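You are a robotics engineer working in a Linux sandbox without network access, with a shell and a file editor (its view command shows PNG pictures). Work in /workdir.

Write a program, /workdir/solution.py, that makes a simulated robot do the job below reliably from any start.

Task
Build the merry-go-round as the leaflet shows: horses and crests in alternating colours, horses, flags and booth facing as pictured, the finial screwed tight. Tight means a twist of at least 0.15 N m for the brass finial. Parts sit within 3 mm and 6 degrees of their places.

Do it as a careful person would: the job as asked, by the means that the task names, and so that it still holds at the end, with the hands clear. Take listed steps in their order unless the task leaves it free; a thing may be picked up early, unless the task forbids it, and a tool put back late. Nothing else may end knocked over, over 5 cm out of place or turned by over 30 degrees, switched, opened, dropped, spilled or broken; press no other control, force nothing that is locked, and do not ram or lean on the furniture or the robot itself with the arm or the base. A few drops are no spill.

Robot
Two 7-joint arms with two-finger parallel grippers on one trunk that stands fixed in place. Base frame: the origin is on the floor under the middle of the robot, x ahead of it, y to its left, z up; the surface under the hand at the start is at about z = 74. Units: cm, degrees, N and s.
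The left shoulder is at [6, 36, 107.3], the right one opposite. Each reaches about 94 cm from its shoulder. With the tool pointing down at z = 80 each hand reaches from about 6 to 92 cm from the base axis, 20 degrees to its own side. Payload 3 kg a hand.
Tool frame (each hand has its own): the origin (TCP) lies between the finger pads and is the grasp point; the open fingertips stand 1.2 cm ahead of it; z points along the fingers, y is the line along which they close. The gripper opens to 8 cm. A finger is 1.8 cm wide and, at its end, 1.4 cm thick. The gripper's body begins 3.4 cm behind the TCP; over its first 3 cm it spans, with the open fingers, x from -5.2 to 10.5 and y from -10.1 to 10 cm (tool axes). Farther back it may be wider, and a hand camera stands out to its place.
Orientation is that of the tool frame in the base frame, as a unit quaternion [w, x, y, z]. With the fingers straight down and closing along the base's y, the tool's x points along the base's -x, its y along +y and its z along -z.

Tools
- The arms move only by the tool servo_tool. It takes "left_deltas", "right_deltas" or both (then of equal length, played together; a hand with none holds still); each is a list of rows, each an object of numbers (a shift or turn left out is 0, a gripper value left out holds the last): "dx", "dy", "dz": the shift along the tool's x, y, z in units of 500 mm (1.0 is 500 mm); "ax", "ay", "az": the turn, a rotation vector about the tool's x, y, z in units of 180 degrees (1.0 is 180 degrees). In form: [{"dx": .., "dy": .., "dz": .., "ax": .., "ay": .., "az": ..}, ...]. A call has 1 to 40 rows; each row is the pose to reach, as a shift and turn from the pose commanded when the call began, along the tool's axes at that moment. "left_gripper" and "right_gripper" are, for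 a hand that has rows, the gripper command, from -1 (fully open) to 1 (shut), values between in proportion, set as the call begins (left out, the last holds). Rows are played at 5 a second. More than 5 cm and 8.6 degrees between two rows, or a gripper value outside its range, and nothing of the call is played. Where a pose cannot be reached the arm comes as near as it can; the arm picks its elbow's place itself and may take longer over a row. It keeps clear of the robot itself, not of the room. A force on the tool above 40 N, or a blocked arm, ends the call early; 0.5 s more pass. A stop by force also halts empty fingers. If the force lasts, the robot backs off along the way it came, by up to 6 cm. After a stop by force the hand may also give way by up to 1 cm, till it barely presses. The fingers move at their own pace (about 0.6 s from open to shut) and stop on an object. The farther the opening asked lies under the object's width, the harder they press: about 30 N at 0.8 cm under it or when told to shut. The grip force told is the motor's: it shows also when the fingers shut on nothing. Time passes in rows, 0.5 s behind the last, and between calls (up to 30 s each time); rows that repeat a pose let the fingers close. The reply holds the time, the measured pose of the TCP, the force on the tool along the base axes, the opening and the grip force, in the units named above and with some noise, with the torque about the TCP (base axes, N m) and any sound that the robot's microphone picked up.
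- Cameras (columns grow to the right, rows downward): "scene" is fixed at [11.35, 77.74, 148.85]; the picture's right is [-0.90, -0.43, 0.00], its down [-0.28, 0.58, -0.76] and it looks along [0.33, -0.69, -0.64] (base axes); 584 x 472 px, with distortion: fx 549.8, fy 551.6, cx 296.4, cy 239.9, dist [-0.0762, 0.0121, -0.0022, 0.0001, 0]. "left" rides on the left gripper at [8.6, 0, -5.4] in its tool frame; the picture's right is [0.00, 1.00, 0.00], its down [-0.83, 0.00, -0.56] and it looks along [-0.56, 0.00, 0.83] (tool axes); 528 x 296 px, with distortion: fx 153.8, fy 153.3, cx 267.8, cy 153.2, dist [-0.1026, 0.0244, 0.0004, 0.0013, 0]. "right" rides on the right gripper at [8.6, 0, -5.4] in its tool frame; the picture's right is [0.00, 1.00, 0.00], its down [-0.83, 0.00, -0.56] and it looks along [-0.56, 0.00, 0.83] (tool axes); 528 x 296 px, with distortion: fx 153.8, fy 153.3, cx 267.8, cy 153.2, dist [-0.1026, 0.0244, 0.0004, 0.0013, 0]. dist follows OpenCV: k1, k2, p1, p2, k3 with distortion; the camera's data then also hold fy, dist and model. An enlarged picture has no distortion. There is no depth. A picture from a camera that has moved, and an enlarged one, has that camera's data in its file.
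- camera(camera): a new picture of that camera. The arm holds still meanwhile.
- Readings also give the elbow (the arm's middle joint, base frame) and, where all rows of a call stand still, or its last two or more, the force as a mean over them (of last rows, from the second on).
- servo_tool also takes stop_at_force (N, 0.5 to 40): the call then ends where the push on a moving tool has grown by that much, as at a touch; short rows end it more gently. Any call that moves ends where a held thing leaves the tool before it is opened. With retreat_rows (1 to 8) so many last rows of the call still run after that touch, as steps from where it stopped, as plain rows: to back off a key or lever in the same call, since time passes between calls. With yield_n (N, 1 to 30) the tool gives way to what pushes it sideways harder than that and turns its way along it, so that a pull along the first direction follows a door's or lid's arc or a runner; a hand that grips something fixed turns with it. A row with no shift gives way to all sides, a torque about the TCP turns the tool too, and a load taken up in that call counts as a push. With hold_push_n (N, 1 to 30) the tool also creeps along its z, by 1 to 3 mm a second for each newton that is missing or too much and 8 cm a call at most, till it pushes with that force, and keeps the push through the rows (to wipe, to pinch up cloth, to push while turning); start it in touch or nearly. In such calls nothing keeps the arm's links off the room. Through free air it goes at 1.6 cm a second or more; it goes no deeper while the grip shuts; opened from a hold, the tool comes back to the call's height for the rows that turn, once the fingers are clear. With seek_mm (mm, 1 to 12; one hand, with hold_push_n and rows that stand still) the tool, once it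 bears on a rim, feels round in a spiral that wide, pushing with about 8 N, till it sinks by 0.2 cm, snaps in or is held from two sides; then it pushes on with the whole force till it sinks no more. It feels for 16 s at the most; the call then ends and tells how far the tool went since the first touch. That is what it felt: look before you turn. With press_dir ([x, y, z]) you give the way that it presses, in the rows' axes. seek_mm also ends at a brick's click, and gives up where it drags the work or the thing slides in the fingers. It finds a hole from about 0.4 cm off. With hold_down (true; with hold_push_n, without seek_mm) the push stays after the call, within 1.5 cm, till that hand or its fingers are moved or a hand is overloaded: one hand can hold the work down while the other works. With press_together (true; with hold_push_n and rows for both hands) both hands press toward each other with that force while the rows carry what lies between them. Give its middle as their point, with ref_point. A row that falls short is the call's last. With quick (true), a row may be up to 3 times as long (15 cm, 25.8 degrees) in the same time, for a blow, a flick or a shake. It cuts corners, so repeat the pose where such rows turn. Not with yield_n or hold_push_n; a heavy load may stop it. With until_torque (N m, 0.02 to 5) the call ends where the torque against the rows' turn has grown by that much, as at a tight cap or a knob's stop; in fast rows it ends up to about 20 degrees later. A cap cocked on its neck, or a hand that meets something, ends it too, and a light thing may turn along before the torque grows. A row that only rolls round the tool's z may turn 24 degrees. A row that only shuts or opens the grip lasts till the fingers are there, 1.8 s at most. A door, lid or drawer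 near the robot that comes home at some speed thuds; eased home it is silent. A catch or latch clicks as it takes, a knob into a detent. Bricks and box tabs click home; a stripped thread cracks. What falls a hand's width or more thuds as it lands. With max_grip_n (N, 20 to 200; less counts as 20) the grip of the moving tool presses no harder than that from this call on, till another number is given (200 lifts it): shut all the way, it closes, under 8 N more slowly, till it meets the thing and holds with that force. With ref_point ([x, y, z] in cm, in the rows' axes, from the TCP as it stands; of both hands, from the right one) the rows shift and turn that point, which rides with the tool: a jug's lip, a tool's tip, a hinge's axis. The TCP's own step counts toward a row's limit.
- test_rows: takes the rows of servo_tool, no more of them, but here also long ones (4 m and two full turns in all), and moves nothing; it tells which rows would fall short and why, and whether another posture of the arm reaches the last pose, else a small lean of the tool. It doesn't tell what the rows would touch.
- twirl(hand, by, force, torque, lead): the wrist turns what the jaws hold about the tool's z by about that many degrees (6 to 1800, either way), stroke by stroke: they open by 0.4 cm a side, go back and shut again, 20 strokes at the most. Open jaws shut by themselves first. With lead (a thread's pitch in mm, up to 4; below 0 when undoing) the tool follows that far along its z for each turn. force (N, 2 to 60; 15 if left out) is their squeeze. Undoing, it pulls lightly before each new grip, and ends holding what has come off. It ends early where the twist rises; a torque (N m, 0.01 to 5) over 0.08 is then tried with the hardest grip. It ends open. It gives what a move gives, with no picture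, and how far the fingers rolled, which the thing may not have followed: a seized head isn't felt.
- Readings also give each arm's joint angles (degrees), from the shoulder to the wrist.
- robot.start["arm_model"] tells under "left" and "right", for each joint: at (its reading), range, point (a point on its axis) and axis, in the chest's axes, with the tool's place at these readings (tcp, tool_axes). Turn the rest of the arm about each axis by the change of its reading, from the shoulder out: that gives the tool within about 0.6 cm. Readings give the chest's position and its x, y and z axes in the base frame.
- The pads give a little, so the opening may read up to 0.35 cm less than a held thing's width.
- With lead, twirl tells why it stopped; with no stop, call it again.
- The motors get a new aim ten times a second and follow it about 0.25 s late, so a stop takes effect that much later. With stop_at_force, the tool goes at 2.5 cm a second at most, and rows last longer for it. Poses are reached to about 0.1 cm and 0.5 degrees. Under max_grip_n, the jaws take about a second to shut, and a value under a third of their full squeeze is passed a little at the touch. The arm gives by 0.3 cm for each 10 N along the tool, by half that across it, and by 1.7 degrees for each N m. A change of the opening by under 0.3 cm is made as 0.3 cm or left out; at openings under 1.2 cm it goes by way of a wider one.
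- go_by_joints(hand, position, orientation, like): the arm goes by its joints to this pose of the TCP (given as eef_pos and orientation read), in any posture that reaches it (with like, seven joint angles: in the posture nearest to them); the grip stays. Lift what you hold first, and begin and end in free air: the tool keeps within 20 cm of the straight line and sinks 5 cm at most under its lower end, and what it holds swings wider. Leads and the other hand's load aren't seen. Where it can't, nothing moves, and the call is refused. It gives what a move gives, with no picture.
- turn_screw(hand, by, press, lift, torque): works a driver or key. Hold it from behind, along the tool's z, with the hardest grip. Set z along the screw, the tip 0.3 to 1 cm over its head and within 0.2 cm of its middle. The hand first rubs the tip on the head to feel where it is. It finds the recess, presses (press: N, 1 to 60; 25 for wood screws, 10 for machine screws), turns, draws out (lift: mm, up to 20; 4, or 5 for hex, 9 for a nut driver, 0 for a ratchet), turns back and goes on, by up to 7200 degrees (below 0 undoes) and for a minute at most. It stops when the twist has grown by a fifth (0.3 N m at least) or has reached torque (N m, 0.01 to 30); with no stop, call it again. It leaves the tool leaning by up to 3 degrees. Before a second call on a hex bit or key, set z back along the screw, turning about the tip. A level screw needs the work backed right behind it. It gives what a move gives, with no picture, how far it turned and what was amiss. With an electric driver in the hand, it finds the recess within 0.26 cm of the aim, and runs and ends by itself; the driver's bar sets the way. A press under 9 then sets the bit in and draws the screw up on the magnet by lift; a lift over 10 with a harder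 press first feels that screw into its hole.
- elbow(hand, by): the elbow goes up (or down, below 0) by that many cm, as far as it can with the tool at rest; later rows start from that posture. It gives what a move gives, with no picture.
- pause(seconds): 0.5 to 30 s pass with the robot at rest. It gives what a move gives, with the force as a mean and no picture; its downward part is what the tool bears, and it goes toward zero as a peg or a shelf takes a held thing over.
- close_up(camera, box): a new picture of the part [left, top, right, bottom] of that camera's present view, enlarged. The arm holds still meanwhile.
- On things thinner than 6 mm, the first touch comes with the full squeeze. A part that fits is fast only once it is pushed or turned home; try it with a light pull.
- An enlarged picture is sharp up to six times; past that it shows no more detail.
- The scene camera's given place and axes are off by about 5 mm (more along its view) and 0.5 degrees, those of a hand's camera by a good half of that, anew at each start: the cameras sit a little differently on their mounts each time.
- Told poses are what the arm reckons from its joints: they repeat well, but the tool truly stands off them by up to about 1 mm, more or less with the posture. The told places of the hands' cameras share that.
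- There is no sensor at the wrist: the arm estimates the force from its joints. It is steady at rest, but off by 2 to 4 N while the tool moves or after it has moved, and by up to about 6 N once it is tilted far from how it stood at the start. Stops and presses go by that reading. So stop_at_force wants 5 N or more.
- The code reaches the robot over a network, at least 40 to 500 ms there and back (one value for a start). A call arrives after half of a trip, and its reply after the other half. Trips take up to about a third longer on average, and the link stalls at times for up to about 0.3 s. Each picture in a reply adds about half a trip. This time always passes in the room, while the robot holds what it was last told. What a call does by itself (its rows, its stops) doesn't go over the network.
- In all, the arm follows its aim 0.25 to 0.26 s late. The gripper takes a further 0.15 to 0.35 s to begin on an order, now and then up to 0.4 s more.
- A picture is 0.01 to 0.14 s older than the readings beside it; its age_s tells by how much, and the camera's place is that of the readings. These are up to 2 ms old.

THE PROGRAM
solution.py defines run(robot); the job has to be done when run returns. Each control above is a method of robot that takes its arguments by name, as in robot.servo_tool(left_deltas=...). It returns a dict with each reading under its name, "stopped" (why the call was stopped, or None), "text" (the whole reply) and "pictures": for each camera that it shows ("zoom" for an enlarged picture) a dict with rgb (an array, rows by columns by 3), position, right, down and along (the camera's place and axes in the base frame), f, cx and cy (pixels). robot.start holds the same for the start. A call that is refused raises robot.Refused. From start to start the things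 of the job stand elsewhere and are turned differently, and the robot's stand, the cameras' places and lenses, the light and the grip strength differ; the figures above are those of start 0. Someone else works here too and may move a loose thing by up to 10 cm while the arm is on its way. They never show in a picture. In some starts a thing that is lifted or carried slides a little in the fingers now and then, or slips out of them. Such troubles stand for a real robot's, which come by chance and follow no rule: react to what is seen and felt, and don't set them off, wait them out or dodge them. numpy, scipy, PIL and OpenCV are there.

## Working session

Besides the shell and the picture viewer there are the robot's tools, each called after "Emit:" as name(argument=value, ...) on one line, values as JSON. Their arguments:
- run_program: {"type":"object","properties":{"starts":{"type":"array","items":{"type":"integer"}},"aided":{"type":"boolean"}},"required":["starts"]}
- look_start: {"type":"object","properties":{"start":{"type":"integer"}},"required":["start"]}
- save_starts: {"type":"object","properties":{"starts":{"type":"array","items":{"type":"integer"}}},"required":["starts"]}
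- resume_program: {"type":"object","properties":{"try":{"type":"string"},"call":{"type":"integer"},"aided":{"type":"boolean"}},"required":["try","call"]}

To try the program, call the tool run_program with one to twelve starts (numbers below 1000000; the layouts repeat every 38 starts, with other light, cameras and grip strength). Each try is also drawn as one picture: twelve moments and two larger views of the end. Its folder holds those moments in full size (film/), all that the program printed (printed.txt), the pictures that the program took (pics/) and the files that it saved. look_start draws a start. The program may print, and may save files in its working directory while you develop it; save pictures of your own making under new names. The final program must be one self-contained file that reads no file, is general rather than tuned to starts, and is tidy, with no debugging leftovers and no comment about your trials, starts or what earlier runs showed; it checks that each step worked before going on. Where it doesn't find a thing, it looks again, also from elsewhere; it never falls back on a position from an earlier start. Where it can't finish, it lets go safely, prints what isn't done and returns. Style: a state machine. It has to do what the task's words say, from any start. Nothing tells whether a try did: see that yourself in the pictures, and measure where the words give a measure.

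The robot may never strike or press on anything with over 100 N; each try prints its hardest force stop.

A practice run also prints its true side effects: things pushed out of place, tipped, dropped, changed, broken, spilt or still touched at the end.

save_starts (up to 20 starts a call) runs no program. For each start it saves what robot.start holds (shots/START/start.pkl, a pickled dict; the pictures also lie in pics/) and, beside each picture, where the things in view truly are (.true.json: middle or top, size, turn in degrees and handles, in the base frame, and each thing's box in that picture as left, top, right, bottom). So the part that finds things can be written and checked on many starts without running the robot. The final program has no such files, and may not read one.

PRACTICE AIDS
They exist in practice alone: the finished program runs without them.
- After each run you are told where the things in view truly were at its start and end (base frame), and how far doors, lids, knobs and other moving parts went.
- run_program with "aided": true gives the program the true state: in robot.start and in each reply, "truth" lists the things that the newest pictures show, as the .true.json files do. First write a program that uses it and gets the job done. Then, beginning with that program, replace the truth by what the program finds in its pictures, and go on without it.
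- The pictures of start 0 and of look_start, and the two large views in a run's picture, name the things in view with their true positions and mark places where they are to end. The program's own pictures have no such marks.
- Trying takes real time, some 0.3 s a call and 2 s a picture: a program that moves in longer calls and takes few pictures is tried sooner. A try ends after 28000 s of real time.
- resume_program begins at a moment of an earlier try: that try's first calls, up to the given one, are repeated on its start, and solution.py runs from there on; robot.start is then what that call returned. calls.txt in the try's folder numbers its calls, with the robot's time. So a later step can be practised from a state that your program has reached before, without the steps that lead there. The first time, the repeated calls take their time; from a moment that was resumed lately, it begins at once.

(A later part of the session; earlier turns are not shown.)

```bash
cd /workdir; cat src/30_arm.py src/40_world.py
```

```text
# ---------------------------------------------------------------- arms

SIDE = {"left": 1, "right": -1}
MOUNT = shift(8.6, 0, -5.5) @ turn(y=-34.2) @ turn(z=90)
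ARM_LENGTH = 71.8
ROW_UNITS = np.array([50.0, 50.0, 50.0, 180.0, 180.0, 180.0])


def finger_boxes(gap):
    """Rounded boxes in the tool's frame, as (pose, half sizes, radius)."""
    pieces = ((0.9, 0.0, 1.42, -0.8, 1.29, 0.45), (1.05, 0.65, 2.15, -2.0, -0.5, 0.2),
              (1.05, 0.5, 2.75, -3.6, -1.8, 0.2))
    return [(shift(0, side * (gap + y0 + y1) / 2, (z0 + z1) / 2), (x, (y1 - y0) / 2, (z1 - z0) / 2), radius)
            for side in (1, -1) for x, y0, y1, z0, z1, radius in pieces]


PALM = [(shift(z=-5.5), (2.3, 10.2, 2.1), 0.5), (shift(z=-8.25), (3.1, 10.2, 2.25), 0.5),
        (shift(-4.0, 0, -6.05), (1.35, 1.75, 1.95), 0.1)]
BRACKETS = [(shift(9.2, 0, -6.55) @ turn(y=-34.2), (1.15, 1.15, 2.15), 0.1),
            (shift(5.4, 0, -8.3) @ turn(y=-21), (3.0, 0.9, 0.9), 0.1),
            (shift(z=-17), (4.6, 4.6, 7.2), 2.0), (shift(0, 4.5, -13.5), (3.0, 4.5, 2.5), 1.0)]


def box_shape(boxes):
    return joined(prism(centred(2 * x, 2 * y), -z, z).at(pose) for pose, (x, y, z), _ in boxes)


@lru_cache
def hand_triangles(gap):
    return box_shape(finger_boxes(gap) + PALM).triangles


def pad_shape(gap):
    """The finger pads, whose edges show where the camera sits on the hand."""
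    arc = ring(0.5, 12)[:4] + (0.4, 0.79)
    pad = prism(np.array(mirrored([(0.9, -0.44), *arc])), -gap / 2 - 0.925, -gap / 2 - 0.012, crease=0)
    seam = line([(0.45, gap / 2 + 0.925), (-0.79, gap / 2 + 0.925)], 0.9, closed=False)
    pad = pad.at(turn(x=90)) + seam.at(turn(y=90))
    shanks = box_shape([box for box in finger_boxes(gap) if box[0][2, 3] < 0])
    return pad + pad.at(np.diag([1.0, -1.0, 1.0, 1.0])) + Shape(shanks.triangles)


def between(start, end, step, angle, long_way=False):
    """Poses from one to another, easing in and out, no farther apart than a step and an angle."""
    qz, qw = Rotation.from_matrix(end[:3, :3] @ start[:3, :3].T).as_quat()[2:]
    yaw = wrap(np.degrees(2 * np.arctan2(qz, qw)))
    lean = untwist(turn(z=-yaw) @ end @ inv(start))[3:]
    if long_way:
        yaw -= np.copysign(360, yaw)
    travel = end[:3, 3] - start[:3, 3]
    count = int(np.ceil(max(norm(travel) / step, (abs(yaw) + norm(lean)) / angle, 1)))
    speeds = np.r_[0.4, np.ones(count - 1), 0.6] if count > 1 else np.ones(1)
    poses = []
    for share in np.cumsum(speeds) / speeds.sum():
        pose = turn(z=share * yaw) @ turn(*(share * lean)) @ start
        pose[:3, 3] = start[:3, 3] + share * travel
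        poses.append(pose)
    return poses


class Chain:
    """An arm's joints, to tell beforehand where it can go."""

    def __init__(self, model, chest):
        self.at, self.range = np.array(model["at"]), np.array(model["range"])
        self.points, self.axes = np.array(model["point"]), unit(np.array(model["axis"]))
        self.rest = shift(*model["tcp"])
        self.rest[:3, :3] = Rotation.from_matrix(np.array(model["tool_axes"]).T).as_matrix()
        self.chest = chest
        tool, points, _ = self.forward(self.at)
        self.shoulder, self.wrist = points[1], carry(inv(tool), points[4])

    def forward(self, joints):
        """The tool's pose, and a point on each joint's axis with that axis."""
        frame, points, axes = self.chest, [], []
        for point, axis, angle in zip(self.points, self.axes, joints - self.at):
            points.append(carry(frame, point))
            axes.append(frame[:3, :3] @ axis)
            step = turn(*(axis * angle))
            step[:3, 3] = point - step[:3, :3] @ point
            frame = frame @ step
        return frame @ self.rest, np.array(points), np.array(axes)

    def stretch(self, tool):
        """How far the wrist stands from the shoulder, at the least, for a pose of the tool."""
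        x, y, z = carry(inv(tool), self.shoulder)
        return float(np.hypot(np.hypot(x, y) - norm(self.wrist[:2]), z - self.wrist[2]))

    def reaches(self, *tools):
        return max(map(self.stretch, tools)) < ARM_LENGTH

    def follow(self, pose, joints):
        """The joint angles for a pose that the least motion leads to, or None."""
        low, high = self.range.T
        for _ in range(12):
            tool, points, axes = self.forward(joints)
            error = np.r_[(pose[:3, 3] - tool[:3, 3]) / 30, np.radians(untwist(pose @ inv(tool))[3:])]
            if norm(error) < 0.005:
                return joints
            jacobian = np.c_[np.cross(axes, tool[:3, 3] - points) / 30, axes].T
            for _ in range(2):
                change = np.degrees(jacobian.T @ np.linalg.solve(jacobian @ jacobian.T + 1e-3 * np.eye(6), error))
                jacobian[:, ((joints <= low) & (change < 0)) | ((joints >= high) & (change > 0))] = 0
            joints = np.clip(joints + np.clip(change, -15, 15), low, high)
        return None

    def strain(self, joints):
        """Grows from zero as joints near their limits or the arm stretches out."""
        slack = np.minimum(joints - self.range[:, 0], self.range[:, 1] - joints)
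        slack[3] = min(2 * slack[3], (joints[3] - 30) / 2)
        return float((np.maximum(1 - slack / 20, 0) ** 2).sum())

    def trace(self, poses, joints):
        """The joint angles at each pose of a path, or None if the arm cannot follow it."""
        postures = []
        for pose in poses:
            joints = self.follow(pose, joints)
            if joints is None:
                return None
            postures.append(joints)
        return postures


class Arm:
    """One arm with its gripper and camera."""

    def __init__(self, robot, name, readings):
        self.robot, self.name, self.readings = robot, name, readings
        chest = shift(*readings["chest position"])
        chest[:3, :3] = np.array(readings["chest axes"]).T
        self.chain = Chain(robot.start["arm_model"][name], chest)
        self.lens = robot.start["pictures"][name]
        self.mount, self.cast = MOUNT, (0.0, 0.0)
        self.aim = self.pose

    def read(self, key):
        return np.array(self.readings[f"{self.name}_{key}"], float)

    @property
    def pose(self):
        pose = shift(*self.read("eef_pos"))
        pose[:3, :3] = Rotation.from_quat(np.roll(self.read("orientation"), -1)).as_matrix()
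        return pose

    @property
    def joints(self):
        return self.read("joint angles")

    @property
    def gap(self):
        return float(self.read("finger_gap"))

    def call(self, control, **arguments):
        reply = getattr(self.robot, control)(**arguments)
        self.readings.update(reply)
        return reply

    def act(self, control, **arguments):
        """Calls a control that moves the arm in its own way."""
        reply = self.call(control, hand=self.name, **arguments)
        self.aim = self.pose
        return reply

    def rows(self, poses):
        """Poses as the argument of a call. Its rows count from the last aim, and may turn past a half turn."""
        steps = [np.zeros(6)]
        for pose in poses:
            step = untwist(inv(self.aim) @ pose)
            steps.append(min(step, step - np.r_[0, 0, 0, 360 * unit(step[3:])], key=lambda s: norm(s - steps[-1])))
        keys = "dx", "dy", "dz", "ax", "ay", "az"
        return {f"{self.name}_deltas": [dict(zip(keys, (step / ROW_UNITS).tolist())) for step in steps[1:]]}

    def can_follow(self, poses):
        with suppress(self.robot.Refused):
            return "every row is in reach" in self.robot.test_rows(**self.rows(poses[::-1 - len(poses) // 40][::-1]))
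        return False

    def play(self, poses, gap=None, **options):
        """Goes through poses; tells why it stopped early, if it did."""
        while poses:
            count = next((i for i, pose in enumerate(poses) if i == 40 or apart(self.aim, pose)[1] > 165), len(poses))
            options.update(self.rows(poses[:count]))
            if gap is not None:
                options[f"{self.name}_gripper"] = float(np.clip(1 - gap / 4, -1, 1))
            stopped = self.call("servo_tool", **options)["stopped"]
            aim, poses = poses[count - 1], poses[count - 1:] if count < len(poses) else []
            self.aim = aim if not stopped and near(aim, self.pose, 0.12, 0.6) else self.pose
            if stopped or not near(aim, self.pose, 0.8, 4):
                return stopped or "fell short"
        return None

    def move(self, *stops, step=2.0, angle=6.0, **options):
        """Goes straight from stop to stop and comes to rest."""
        poses = [self.aim]
        for stop in stops:
            poses += between(poses[-1], stop, step, angle)
        return self.play(poses[1:] + poses[-1:], **options)

    def set_gap(self, gap, **options):
        return self.play([self.aim] * 3, gap=gap, **options)

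    def view_of(self, picture):
        """The camera's axes are told more finely than the tool's."""
        tool = self.pose
        axes = np.c_[picture["right"], picture["down"], picture["along"]]
        tool[:3, :3] = Rotation.from_matrix(axes @ MOUNT[:3, :3].T).as_matrix()
        return View(picture, tool, self.mount, self.gap, self.cast)

    def look(self):
        return self.view_of(self.call("camera", camera=self.name)["pictures"][self.name])

    def look_closely(self, points, margin=1.15):
        """An enlarged picture that holds these points of the base frame."""
        wide = View(self.lens, self.pose, self.mount, self.gap)
        pixels = np.clip(wide.project(np.reshape(points, (-1, 3))), 0, wide.size)
        low, high = pixels.min(0), pixels.max(0)
        half = wide.size / 2 * np.clip(margin * ((high - low) / wide.size).max(), 1 / 6, 0.8)
        middle = np.clip((low + high) / 2, half, wide.size - half)
        box = np.round(np.r_[middle - half, middle + half]).astype(int).tolist()
        return self.view_of(self.call("close_up", camera=self.name, box=box)["pictures"]["zoom"])


# ---------------------------------------------------------------- what stands where

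# By how much a pose may be off, as shifts and turns in the base axes.
ROUGH = (0.6, 0.6, 0.15, 1.5, 1.5, 8)
CLOSE = (0.2, 0.2, 0.1, 0.5, 0.5, 2)


@dataclass(eq=False)
class Thing:
    """A thing that has been seen. Its carrier, if any, is an arm or another thing."""
    kind: Kind
    local: np.ndarray
    carrier: object = None

    @property
    def pose(self):
        return self.local if self.carrier is None else self.carrier.pose @ self.local

    @pose.setter
    def pose(self, pose):
        self.local = pose if self.carrier is None else inv(self.carrier.pose) @ pose

    @property
    def middle(self):
        return carry(self.pose, self.kind.shape.middle)

    @property
    def skin(self):
        return carry(self.pose, self.kind.shape.skin)

    def pass_to(self, carrier):
        pose, self.carrier = self.pose, carrier
        self.pose = pose

    @property
    def root(self):
        return self.carrier.root if isinstance(self.carrier, Thing) else self

    def rides_on(self, carrier):
        return self is carrier or self.carrier is carrier or (
            isinstance(self.carrier, Thing) and self.carrier.rides_on(carrier))


class World:
    """The table and all that has been seen on it."""

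    def __init__(self, table):
        self.table = table
        self.things = []
        self.clutter = np.zeros((0, 3))

    def add(self, kind, pose):
        self.things.append(Thing(kind, pose))
        return self.things[-1]

    def all_of(self, *kinds):
        return [thing for thing in self.things if thing.kind in kinds]

    def level(self, points):
        """The height of the table or the mat under each point."""
        flat = np.array(points, float)[..., :2]
        heights = np.full(flat.shape[:-1], self.table)
        for mat in self.all_of(MAT):
            inside = np.abs((flat - mat.pose[:2, 3]) @ mat.pose[:2, :2]).max(-1) < MAT_SIDE / 2
            heights = np.where(inside, self.table + MAT_HEIGHT, heights)
        return heights

    def cover(self, view, middle, radius, without=()):
        """The triangles that may stand between a camera and a ball."""
        eye = view.camera[:3, 3]
        ray, triangles = middle - eye, [carry(view.tool, hand_triangles(view.gap))] if view.gap is not None else []
        for thing in self.things:
            pose = view.tool @ thing.local if isinstance(thing.carrier, Arm) else thing.pose
            offset = carry(pose, thing.kind.shape.middle) - eye
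            in_line = norm(np.clip(offset @ ray / (ray @ ray), 0, 1) * ray - offset) < thing.kind.shape.radius + radius
            if in_line and thing.kind is not MAT and thing not in without:
                triangles.append(carry(pose, thing.kind.shape.triangles))
        return np.concatenate([np.zeros((0, 3, 3)), *triangles])

    def sightings(self, shape, pose, views, without=()):
        """The views that may show a shape, each with what may hide it."""
        middle = carry(pose, shape.middle)
        return [(shape, view, self.cover(view, middle, shape.radius + 1, without)) for view in views
                if view.frames(middle, -0.7 * shape.radius * view.scale(middle))]

    def measure(self, shape, pose, views, spread, without=(), **options):
        return fit(self.sightings(shape, pose, views, without), pose, spread, **options)

    def group(self, thing):
        return [other for other in self.things if other.rides_on(thing)]

    def locate(self, thing, views, spread, poses=None, alone=False, keep=True, **options):
        """Measures a thing, alone or with all that rides on it, and keeps the pose if it is credible.

        Of several poses to begin with, the first is preferred where the views cannot tell.
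        """
        group = [thing] if alone else self.group(thing)
        shape = joined(other.kind.shape.at(inv(thing.pose) @ other.pose) for other in group)
        fits = [self.measure(shape, pose, views, spread, group, **options) for pose in poses or [thing.pose]]
        found = max(fits, key=lambda other: other.merit + 0.04 * (other is fits[0]))
        if keep and found.is_fair:
            thing.pose = found.pose if thing.carrier else self.laid_flat(thing.kind, found.pose)
        return found

    def laid_flat(self, kind, pose):
        """The exact pose of a flat part that is seen lying on the table or a mat; any other pose as it is."""
        middle, face = carry(pose, kind.shape.middle), pose[:3, 1] * np.sign(pose[2, 1])
        flat = shift(*middle) @ turn(*np.degrees(np.cross(face, (0, 0, 1)))) @ shift(*-middle) @ pose
        flat = raised(flat, float(self.level(middle)) - kind.shape.lowest(flat))
        return flat if kind.holder and lies(pose) and near(flat, pose, 0.4, 5) else pose

    def recognise(self, kind, pose, views, without=()):
        """The kind of this form whose paint is seen at a pose; the given one where that is unclear."""
        def evidence(other):
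            found = self.measure(other.shape, pose, views, [0.01] * 6, without, tries=0)
            return found.paint * found.dabs + 2 * (other is kind)

        return max(family_of(kind), key=evidence)

    def paint_peaks(self, kind, rest, views, centre, reach):
        """The places round a centre where a kind's paints show and stand out, with their scores."""
        shape = kind.shape
        step = max(shape.radius / 12, 0.25)
        rim, half = int(1.2 * shape.radius / step) + 6, int(reach / step)
        axis = step * np.arange(-half - rim, half + rim + 1)
        places = (grid(axis, axis) + centre[:2]).reshape(len(axis), len(axis), 2)
        ground = self.level(places)
        paints = sorted(set(shape.paints) & {PAINT[name] for name in kind.marks})

        @lru_cache(None)
        def layer(paint, height):
            points = np.dstack([places, ground + height * step])
            total, weight = 0.0, 0.5
            for view in views:
                seen = view.frames(points) * view.scale(centre)
                total += seen * view.feature(view.level(centre, 0.7 * step), view.project(points), 2 + paint)
                weight += seen
            return total / weight

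        def share(paint, points):
            cells = np.rint(points / step).astype(int) + (rim, rim, 0)
            return np.mean([layer(paint, z)[x:x + 2 * half + 1, y:y + 2 * half + 1] for x, y, z in cells], axis=0)

        def score(yaw):
            marks = carry(turn(z=yaw) @ rest, shape.dabs)
            return np.exp(np.mean([np.log(share(paint, marks[shape.paints == paint]) + 0.1) for paint in paints], 0))

        scores = np.max([score(yaw) for yaw in range(0, 360, 15)], axis=0) - 0.1
        around = np.c_[ring(1.2 * shape.radius + 1, 12), np.full(12, carry(rest, shape.middle)[2])]
        scores *= 1 - min((share(paint, around) for paint in paints), key=np.mean)
        peaks = (scores >= maximum_filter(scores, 9)) & (scores > 0.15)
        return list(zip(scores[peaks], places[rim:-rim, rim:-rim][peaks]))

    def settle(self, kind, rest, place, views):
        """The best fit of a thing that rests near a place, turned any way."""
        shape, base = kind.shape, shift(*place, float(self.level(place)))
        sightings = self.sightings(shape, base @ rest, views)
        if not sightings:
            return Fit()
        slack = max(shape.radius / 10, 0.35)
        spread = np.array([slack, slack, 0.2, 2.0, 2.0, 8]) / np.repeat([1, max(shape.radius / 8, 1)], 3)
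        steps = RANDOM.normal(size=(300, 6)) * spread * (1, 1, 0, 0, 0, 1)
        trials = []
        for yaw in np.arange(0, kind.period if tilt_of(rest) < 1 else 360, 2.5 * spread[5]):
            problem = posing(sightings, base @ turn(z=yaw) @ rest, spread)
            values, score = problem.best_step(np.zeros(6), steps, slack / 2)
            trials.append((score, problem.poses_for(values)[0]))
        trials.sort(key=lambda trial: -trial[0])
        spread *= 0.5, 0.5, 1, 1, 1, 0.5
        found = best(fit(sightings, pose, spread, tries=1) for _, pose in trials[:3])
        if found.edges < 0.35:
            return found
        middle = shift(*carry(found.pose, shape.middle))
        poses = [middle @ turn(z=180) @ inv(middle) @ found.pose, *kind.mistakable(found.pose)]
        return best([found, *(fit(sightings, pose, spread, tries=1) for pose in poses)])

    def is_taken(self, place):
        return any(np.linalg.norm(thing.skin[:, :2] - place[:2], axis=1).min() < 0.6
                   for thing in self.things if thing.kind.grips and not isinstance(thing.carrier, Arm))

    def gather(self, kinds, count, views, centre, reach):
        """Adds so many things of one form from round a centre, as far as they are seen."""
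        added, doubtful = [], []

        def add(kind, found):
            if len(added) < count and not self.is_taken(carry(found.pose, kind.shape.middle)):
                added.append(self.add(self.recognise(kind, found.pose, views), self.laid_flat(kind, found.pose)))

        for rest in kinds[0].rests():
            peaks = [(score, place, kind) for kind in kinds if len(added) < count
                     for score, place in self.paint_peaks(kind, rest, views, centre, reach)]
            peaks.sort(key=lambda peak: -peak[0])
            free = (peak for peak in peaks if len(added) < count and not self.is_taken(peak[1]))
            for _, place, kind in islice(free, 2 * (count - len(added)) + 3):
                found = self.settle(kind, rest, place, views)
                if found.is_sure:
                    add(kind, found)
                elif found.is_fair:
                    doubtful.append((kind, found))
        for kind, found in sorted(doubtful, key=lambda guess: -guess[1].merit):
            add(kind, found)
        for thing in added:
            if thing.kind.holder and tilt_of(thing.pose) < 10 and not self.holder_of(thing):
                self.add(thing.kind.holder, standing(*thing.pose[:3, 3], yaw_of(thing.pose)))
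        self.clutter = self.clutter[self.is_unexplained(self.clutter)]
        return added

    def lacks(self, kind):
        """How many things of a kind's form have not been found."""
        count = sum(count for kit in KIT.values() for kinds, count in kit if kind in kinds)
        return max(count - len(self.all_of(*family_of(kind))), 0)

    def take_stock(self, kind, views, centre):
        """Renews what is known of the loose parts of a kind's form round a centre; tells whether all are there."""
        for thing in self.all_of(*family_of(kind)):
            if thing.carrier is None and norm(thing.middle - centre) < 18:
                if self.locate(thing, views, ROUGH, thing.kind.mistakable(thing.pose)).is_fair:
                    thing.kind = self.recognise(thing.kind, thing.pose, views, [thing])
                else:
                    self.things.remove(thing)
        self.gather(family_of(kind), self.lacks(kind), views, centre, 20)
        return not self.lacks(kind)

    def find_again(self, thing, views):
        """Looks for a thing that has been pushed aside with all that rides on it."""
        starts = (shift(x, y) @ thing.pose for x, y in sorted(grid((0, -7, 7), (0, -7, 7)), key=norm))
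        fits = (self.locate(thing, views, (3, 3, 0.1, 0.3, 0.3, 10), [pose], keep=False, tries=3) for pose in starts)
        found = next((found for found in fits if found.edges > 0.55), None)
        if found:
            thing.pose = found.pose
        return found is not None

    def holder_of(self, thing):
        return next((holder for holder in self.all_of(thing.kind.holder)
                     if norm(holder.pose[:3, 3] - thing.pose[:3, 3]) < 1), None)

    def is_unexplained(self, places):
        """Which places are well away from all known things."""
        known = np.concatenate([np.zeros((1, 2)), *(thing.skin[:, :2] for thing in self.things)])
        return cKDTree(known).query(places[:, :2])[0] > 2

    def find_clutter(self, views, centre, reach):
        """Takes for an obstacle what stands beside the mats and is brightly coloured in every view."""
        axis, heights = np.arange(-reach, reach + 0.1, 1.5), np.arange(1, 17, 1.5)
        places = grid(axis, axis) + centre[:2]
        places = places[self.is_unexplained(places)]
        points = np.array([np.c_[places, np.full(len(places), self.table + z)] for z in heights])
        framed = np.array([view.frames(points) for view in views])
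        plain = np.array([sum(view.feature(1, view.project(points), 2 + PAINT[name]) for name in ("wood", "grey"))
                          for view in views])
        solid = (framed.sum(0) >= 3) & ((framed * plain).max(0) < 0.6)
        self.clutter = np.concatenate([self.clutter, points[np.logical_and.accumulate(solid)]])


def find_cast(views, plinth):
    """By how much a camera's hues are off, from the plinth's paints."""
    offsets, usual = [], np.array([samples[0] for samples in PAINTS.values()])
    for view in views:
        sight = Sight(PLINTH.shape, plinth.pose, view, np.zeros((0, 3, 3)))
        columns, rows = np.rint(view.project(sight.dabs)).astype(int).T
        offsets.extend(hues(view.rgb[rows, columns]) - usual[sight.paints])
    return np.median(offsets, axis=0)


def find_mount(world, plinth, views, pad_view):
    """Fits where a camera sits on its hand, together with the plinth's pose. Changes the views."""
    if len(world.sightings(PLINTH.shape, plinth.pose, views)) < max(len(views), 2):
        return MOUNT, Fit()
    pads = [(pad_shape(pad_view.gap), pad_view, np.zeros((0, 3, 3)))]
    seen = fit(pads, pad_view.tool, (0.3, 0.3, 0.3, 0.1, 0.1, 0.1), tries=4).pose
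    mount = inv(seen) @ pad_view.camera
    for view in (*views, pad_view):
        view.mount = mount
    sightings = world.sightings(PLINTH.shape, plinth.pose, views, [plinth])
    start = fit(sightings, plinth.pose, (0.5, 0.5, 0.4, 0.1, 0.1, 1.5)).pose

    def poses_for(values):
        poses = [start @ twist(values[:6])] * len(views) + [pad_view.tool]
        return [view.camera @ inv(twist(values[6:])) @ inv(view.camera) @ pose
                for view, pose in zip((*views, pad_view), poses)]

    spread = (0.3, 0.3, 0.3, 0.05, 0.05, 1, 0.15, 0.15, 0.15, 0.4, 0.4, 0.4)
    found = Problem(sightings + pads, poses_for, spread).adjust(np.zeros(12), (6, 4, 2.5, 2))
    found.pose = start @ twist(found.values[:6])
    return mount @ twist(found.values[6:]), found
```

```bash
cd /workdir; cat src/50_plan.py
```

```text
# ---------------------------------------------------------------- planning

class Room:
    """Tells how far a hand, its wrist and its load keep from the things round them."""

    FAR = 3.0
    GRAZE = 0.2      # the hand may come so much nearer to the table than to a loose thing

    def __init__(self, world, without=()):
        things = [thing for thing in world.things if thing.kind is not MAT and thing not in without]
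        clouds = [(thing.skin, 0.6 if thing.kind is LEAFLET else 0.0) for thing in things] + [(world.clutter, 0.7)]
        self.points = np.concatenate([cloud for cloud, _ in clouds])
        self.padding = np.concatenate([np.full(len(cloud), padding) for cloud, padding in clouds])
        self.tree, self.level = cKDTree(self.points), world.level

    def of_balls(self, middles, radius):
        distance, index = self.tree.query(middles, distance_upper_bound=radius + self.FAR)
        gaps = distance - np.r_[self.padding, 0][index]
        return min(gaps.min(), (middles[:, 2] - self.level(middles)).min()) - radius

    def of_hand(self, tool, gap):
        local = carry(inv(tool), self.points)
        close = (np.abs(local - (3, 0, -11)) < np.add((9, 10.5, 13), self.FAR)).all(1)
        local, padding, least = local[close], self.padding[close], self.FAR
        for pose, half, radius in finger_boxes(gap) + PALM + BRACKETS:
            core = np.subtract(half, radius)
            outside = np.abs((local - pose[:3, 3]) @ pose[:3, :3]) - core
            gaps = np.linalg.norm(np.maximum(outside, 0), axis=1) + np.minimum(outside.max(1), 0) - padding
            corners = carry(tool @ pose, CORNERS * core)
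            above = (corners[:, 2] - self.level(corners)).min() + self.GRAZE
            least = min(least, gaps.min(initial=np.inf) - radius, above - radius)
        return least

    def of_wrist(self, chain, joints):
        points = chain.forward(joints)[1]
        return self.of_balls(points[4] + np.outer((0, 0.2, 0.4), points[3] - points[4]), 6.5)

    def of_both(self, tool, gap, load):
        spare = self.of_hand(tool, gap)
        return spare if load is None else min(spare, self.of_balls(carry(tool @ load.local, load.kind.shape.skin), 0))


CORNERS = grid((-1, 1), (-1, 1), (-1, 1))


def drawn_back(tool, by):
    return tool @ shift(z=-by)


@dataclass
class Path:
    """Poses of the tool with the arm's joints at each."""
    poses: list
    postures: list
    strain: float = 0.0

    def on_to(self, chain, *stops):
        """This path continued through stops, turning whichever way round suits the wrist; or None."""
        path = self
        for stop in stops:
            if near(path.poses[-1], stop, 0.01, 0.05):
                continue
            options = []
            for long_way in (False, True):
                leg = between(path.poses[-1], stop, 3.5, 7.5, long_way)
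                postures = chain.trace(leg, path.postures[-1])
                if postures:
                    strain = chain.strain(postures[-1]) + 0.2 * long_way
                    options.append(Path(path.poses + leg, path.postures + postures, max(path.strain, strain)))
                    if strain < 0.2:
                        break
            if not options:
                return None
            path = min(options, key=lambda option: option.strain)
        return path


def find_route(world, arm, goal, gap, load=None):
    """The lowest way to a pose that keeps clear of everything."""
    room = Room(world, [load])
    ends = [(tool, room.of_both(tool, gap, load)) for tool in (arm.aim, goal)]

    def is_clear(tool, joints):
        wanted = min(1.5, *(spare - 0.2 + 0.05 * apart(tool, end)[0] for end, spare in ends))
        return room.of_both(tool, gap, load) >= wanted and room.of_wrist(arm.chain, joints) > 0

    ways = product((0, 2, 4, 7, 11, 16, 22), (0, 6), (0, 4, -10)) if arm.chain.reaches(goal) else ()
    for lift, back, ahead in sorted(ways, key=lambda way: np.abs(way).sum()):
        first, last = drawn_back(arm.aim, back), drawn_back(goal, back)
        height = max(first[2, 3], last[2, 3]) + lift
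        high = [shift(ahead, 0, height - tool[2, 3]) @ tool for tool in (first, last)]
        path = Path([arm.aim], [arm.joints]).on_to(arm.chain, first, *high, last, goal)
        if path and all(map(is_clear, path.poses[1:], path.postures[1:])) and arm.can_follow(path.poses):
            return path.poses[1:] + [goal]
    return None


def viewpoint(point, distance, yaw, lean=0.0):
    """The tool's pose for its camera to look at a point from a distance."""
    camera = pointing_down(0, 0, 0, yaw, lean) @ MOUNT
    return shift(*(point - camera[:3, 3] - distance * camera[:3, 2])) @ camera @ inv(MOUNT)


def ball(middle, radius):
    return middle + radius * np.r_[np.eye(3), -np.eye(3)]


@dataclass(eq=False)
class Seat:
    """A place for a kind of part: on the part in another seat, or else in the base frame."""
    kind: Kind
    local: np.ndarray
    base: "Seat" = None
    thing: Thing = None
    entry: float = None
    attempts: int = 0
    is_new: bool = True      # not yet inspected
    is_off: bool = False     # found to be wrong, and past mending

    def __post_init__(self):
        self.entry = self.kind.entry if self.entry is None else self.entry

    @property
    def pose(self):
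        return self.local if self.base is None else self.base.thing.pose @ self.local

    @property
    def either_way(self):
        return [self.pose, self.pose @ turn(z=180)]

    def holds(self, pose, distance=0.25, angle=4.5):
        return any(near(other, self.pose, distance, angle) for other in self.kind.alike(pose))

    def take(self, thing):
        thing.pose = min(thing.kind.alike(thing.pose), key=lambda pose: apart(pose, self.pose)[1])
        thing.pass_to(self.base.thing)
        self.thing = thing


def open_seat(kind, place, local):
    """A seat on a bare top, for a thing at a pose in the frame of that place."""
    pose = place @ local
    return Seat(kind, raised(pose, place[2, 3] - kind.shape.lowest(pose)), entry=0.0)


def leaflet_seats(plinth):
    """The seats in the order of the leaflet's steps."""
    platform, column = Seat(PLATFORM, shift(z=2.2), plinth), Seat(COLUMN, shift(z=4.4), plinth)
    deck, canopy = Seat(DECK, shift(z=6.4), column), Seat(CANOPY, shift(z=6.9), column)
    return [platform, *(Seat(HORSES[k % 2], local, platform) for k, local in enumerate(HORSE_SEATS)),
            column, deck, *(Seat(CRESTS[k % 2], local, deck) for k, local in enumerate(CREST_SEATS)),
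            canopy, Seat(FINIAL, shift(z=3.5), canopy),
            Seat(BOOTH, BOOTH_SEAT, plinth), *(Seat(FLAG, local, plinth) for local in FLAG_SEATS)]


HOVER = 6.0
# Joint angles of the right arm at rest: with its elbow up, then swung outwards and inwards.
POSTURES = np.array([(-7, -15, -11, 143, -3, 52, -16), (59, -48, -71, 139, -49, 70, 18), (66, -64, -72, 137, -59, 82, 25),
                     (-94, -44, 69, 139, 45, 67, -52), (-101, -58, 72, 138, 56, 78, -60)], float)


def rest_pose(arm):
    return pointing_down(48, 50 * SIDE[arm.name], 102)


def rest_postures(arm):
    mirror = np.array([-SIDE[arm.name], 1] * 4)[:7]
    return [arm.chain.follow(rest_pose(arm), posture * mirror) for posture in POSTURES]


def is_wound_up(arm):
    return np.abs(arm.joints[[0, 2]]).max() > 80


@dataclass
class Move:
    """One way to bring a thing to a seat. Of the poses in which it looks alike, it is taken in one."""
    thing: Thing
    start: np.ndarray
    grip: Grip
    seat: Seat
    cost: float
    arm: Arm = None
    posture: np.ndarray = None       # to be taken first, at rest
    views: list = None               # of the thing where it is picked up
    held: np.ndarray = None          # the thing's pose in the hand
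    misses: int = 0
    strokes: int = 0
    slides: int = 0

    @property
    def pick(self):
        return self.start @ self.grip.pose

    @property
    def place(self):
        return self.seat.pose @ self.grip.pose

    @property
    def wide(self):
        return min(self.grip.width + 2.0, 8.0)

    @property
    def ajar(self):
        return max(self.grip.width + 0.9, 2.2)


def is_workable(tool):
    """Whether the tool points downwards and closes level."""
    return tool[2, 2] < -0.4 and abs(tool[2, 1]) < 0.15


def turned_away(tool):
    """Grows from zero as the tool turns its camera from the robot's side."""
    return abs(wrap(yaw_of(tool) - 180)) / 400


class Planner:
    """Chooses the thing, the grip, the arm and its posture for a seat."""

    def __init__(self, world, arms, failed):
        self.world, self.arms, self.failed = world, arms, failed
        self.room_without = lru_cache(None)(lambda *things: Room(world, things))
        self.postures = lru_cache(None)(rest_postures)
        self.spares = {}

    def spare(self, room, tool, gap, lift=0.0):
        """The least room that the hand has at a pose, on its way back from there, and above it."""
        key = room, gap, (tool + 1e-6).round(2).tobytes()
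        if key not in self.spares:
            poses = [drawn_back(tool, by) for by in (0, 1, 2, 4, HOVER)]
            poses += [raised(tool, by) for by in np.arange(lift, 0.5, -1.5)]
            self.spares[key] = Room.FAR
            for pose in poses:
                if self.spares[key] > 0:
                    self.spares[key] = min(self.spares[key], room.of_hand(pose, gap))
        return self.spares[key]

    def options(self, things, seats, loose=False):
        """The moves that leave room for the hand, cheapest first, each with the cost of its tightness."""
        moves = []
        for thing in things:
            picks = [(start, grip, start @ grip.pose) for start in thing.kind.alike(thing.pose)
                     for grip in thing.kind.grips if (loose or not grip.loose) and is_workable(start @ grip.pose)]
            for (start, grip, pick), (seat, cost) in product(picks, seats):
                place = seat.pose @ grip.pose
                if is_workable(place) and any(arm.chain.reaches(pick, place) for arm in self.arms):
                    looks_outwards = seat.base and seat.local[:2, 3] @ (seat.local @ grip.pose)[:2, 0] < -1
                    cost += grip.cost + turned_away(pick) + turned_away(place) + 0.6 * bool(looks_outwards)
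                    cost += 0.01 * (pick[0, 3] + norm(pick[:3, 3] - place[:3, 3]))
                    moves.append(Move(thing, start, grip, seat, cost))
        for move in sorted(moves, key=lambda move: move.cost):
            spare = self.spare(self.room_without(), move.pick, move.wide)
            if spare > 0.15:
                room = self.room_without(move.thing)
                spare = min(spare, self.spare(room, move.place, move.ajar, move.seat.entry + 2.5))
            if spare > 0.15:
                yield move, 1.5 * max(0.8 - spare, 0) + 8 * max(0.4 - spare, 0)

    def strain(self, move, chain, path):
        """How hard a move is on an arm that begins with a path; infinite if it cannot make it."""
        strain = 0.0
        for tool, room in ((move.pick, self.room_without()), (move.place, self.room_without(move.thing))):
            path = path.on_to(chain, raised(tool, 10), drawn_back(tool, HOVER), tool)
            if path is None or room.of_wrist(chain, path.postures[-1]) < 0.5:
                return np.inf
            strain += chain.strain(path.postures[-1])
            path = path.on_to(chain, raised(tool, 10))
            if path is None:
                return np.inf
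        return strain + path.strain

    def beginnings(self, move):
        """The arms and postures that may begin a move, as (cost, arm, posture)."""
        for arm in self.arms:
            has_failed = any(other is arm and near(pick, move.pick, 1, 4) for other, pick in self.failed)
            if arm.chain.reaches(move.pick, move.place) and not has_failed:
                across = 0.04 * max(-SIDE[arm.name] * (move.pick[1, 3] + move.place[1, 3]), 0)
                yield across + 0.5 * is_wound_up(arm), arm, None
                for number, posture in enumerate(self.postures(arm)):
                    yield across + 0.4 + 0.1 * number, arm, posture

    def choose(self, things, seats, loose=False):
        chosen, least = None, np.inf
        for move, tightness in islice(self.options(things, seats, loose), 60):
            if move.cost > least - 0.15:
                break
            for cost, arm, posture in sorted(self.beginnings(move), key=lambda beginning: beginning[0]):
                cost += move.cost + tightness
                if cost < least - 0.15:
                    path = Path([arm.aim], [arm.joints]) if posture is None else Path([rest_pose(arm)], [posture])
                    cost += self.strain(move, arm.chain, path)
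                    if cost < least:
                        chosen, least = replace(move, arm=arm, posture=posture, cost=cost), cost
        return chosen

    def onward(self, kind, pose, goal):
        """The cost of going on from a pose to a seat."""
        options = self.options([Thing(kind, pose)], [(goal, 0.0)])
        return next((move.cost + tightness for move, tightness in options), np.inf)

    def empty_holders(self, thing, goal):
        world, kind = self.world, thing.kind
        taken = [world.holder_of(other) for other in world.all_of(*family_of(kind))]
        seats = [Seat(kind, local, Seat(holder.kind, holder.pose, thing=holder))
                 for holder in world.all_of(kind.holder) if holder not in taken for local in holder.kind.alike(np.eye(4))]
        return [(seat, self.onward(kind, seat.pose, goal)) for seat in seats]

    def free_places(self, thing):
        """Open places on the mats, each in a dozen turns."""
        room, steps = self.room_without(thing), np.arange(-9, 9.1, 3)
        places = np.concatenate([carry(mat.pose, grid(steps, steps, [MAT_HEIGHT])) for mat in self.world.all_of(MAT)])
        free = np.minimum(room.tree.query(places + (0, 0, 3))[0], 12)
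        awkward = 0.1 * np.linalg.norm(places - thing.middle, axis=1) + 0.5 * np.maximum(52 - places[:, 0], 0)
        return [standing(*place, yaw) for place in places[np.argsort(awkward - free)[:2]] for yaw in range(0, 360, 30)]

    def resting_places(self, thing, goal):
        """Where a thing may be stood up to be gripped anew, each with the cost of going on from there."""
        if thing.kind.holder:
            seats = self.empty_holders(thing, goal)
        else:
            tilts, seats = [(0, 0), *(ring(10, 4) if lies(thing.pose) else ())], []
            for upright in self.free_places(thing):
                cost = self.onward(thing.kind, upright, goal)
                seats += [(open_seat(thing.kind, upright, turn(*tilt, 0)), cost + 0.05 * norm(tilt)) for tilt in tilts]
        return [(seat, cost) for seat, cost in seats if cost < np.inf]

    def lying_places(self, thing):
        """Where a thing may be laid down again, best with its top towards the robot's middle."""
        seats = [open_seat(thing.kind, place, shift(*-thing.middle) @ thing.pose) for place in self.free_places(thing)]
        return [(seat, 2 * seat.pose[:2, 2] @ unit(seat.pose[:2, 3])) for seat in seats
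                if not near(seat.pose, thing.pose, 5, 45)]

    def stretch(self, plinth_pose):
        """How far the arms must stretch to the back of a carousel that stands at a pose."""
        return max(arm.chain.stretch(pointing_down(*plinth_pose[:3, 3] + (7, 0, 20))) for arm in self.arms)

    def is_handy(self, plinth):
        return abs(wrap(yaw_of(plinth.pose) + 90)) < 15 and self.stretch(plinth.pose) < ARM_LENGTH - 3

    def handy_places(self, plinth):
        """Where the plinth may stand between the mats, in easy reach and with its front to the robot."""
        room, seats = self.room_without(plinth), []
        foremost = max((mat.middle[0] - MAT_SIDE / 4 for mat in self.world.all_of(MAT)), default=plinth.middle[0])
        for offset in grid(np.arange(-10, 3, 2), np.arange(-6, 7, 2), (0,)):
            pose = standing(*(plinth.middle + offset), -90) @ shift(*-PLINTH.shape.middle)
            skin = carry(pose, PLINTH.shape.skin)
            spare = room.tree.query(skin)[0].min()
            on_table = plinth.middle[0] + offset[0] >= min(foremost, plinth.middle[0])
            if spare > 0.7 and on_table and np.all(self.world.level(skin) == self.world.table):
                cost = 0.1 * norm(offset) + 0.15 * max(6 - spare, 0) + 0.5 * max(self.stretch(pose) - ARM_LENGTH + 5, 0)
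                seats.append((Seat(PLINTH, pose), cost))
        return seats

    def move_to(self, seat, things):
        """A move straight to the seat, or else one that stands a thing up better, or else turns it as it lies."""
        move = self.choose(things, [(seat, 0.0)])
        for thing in things:
            move = move or self.choose([thing], self.resting_places(thing, seat), loose=True)
        for thing in things:
            if lies(thing.pose):
                move = move or self.choose([thing], self.lying_places(thing), loose=True)
        return move
```

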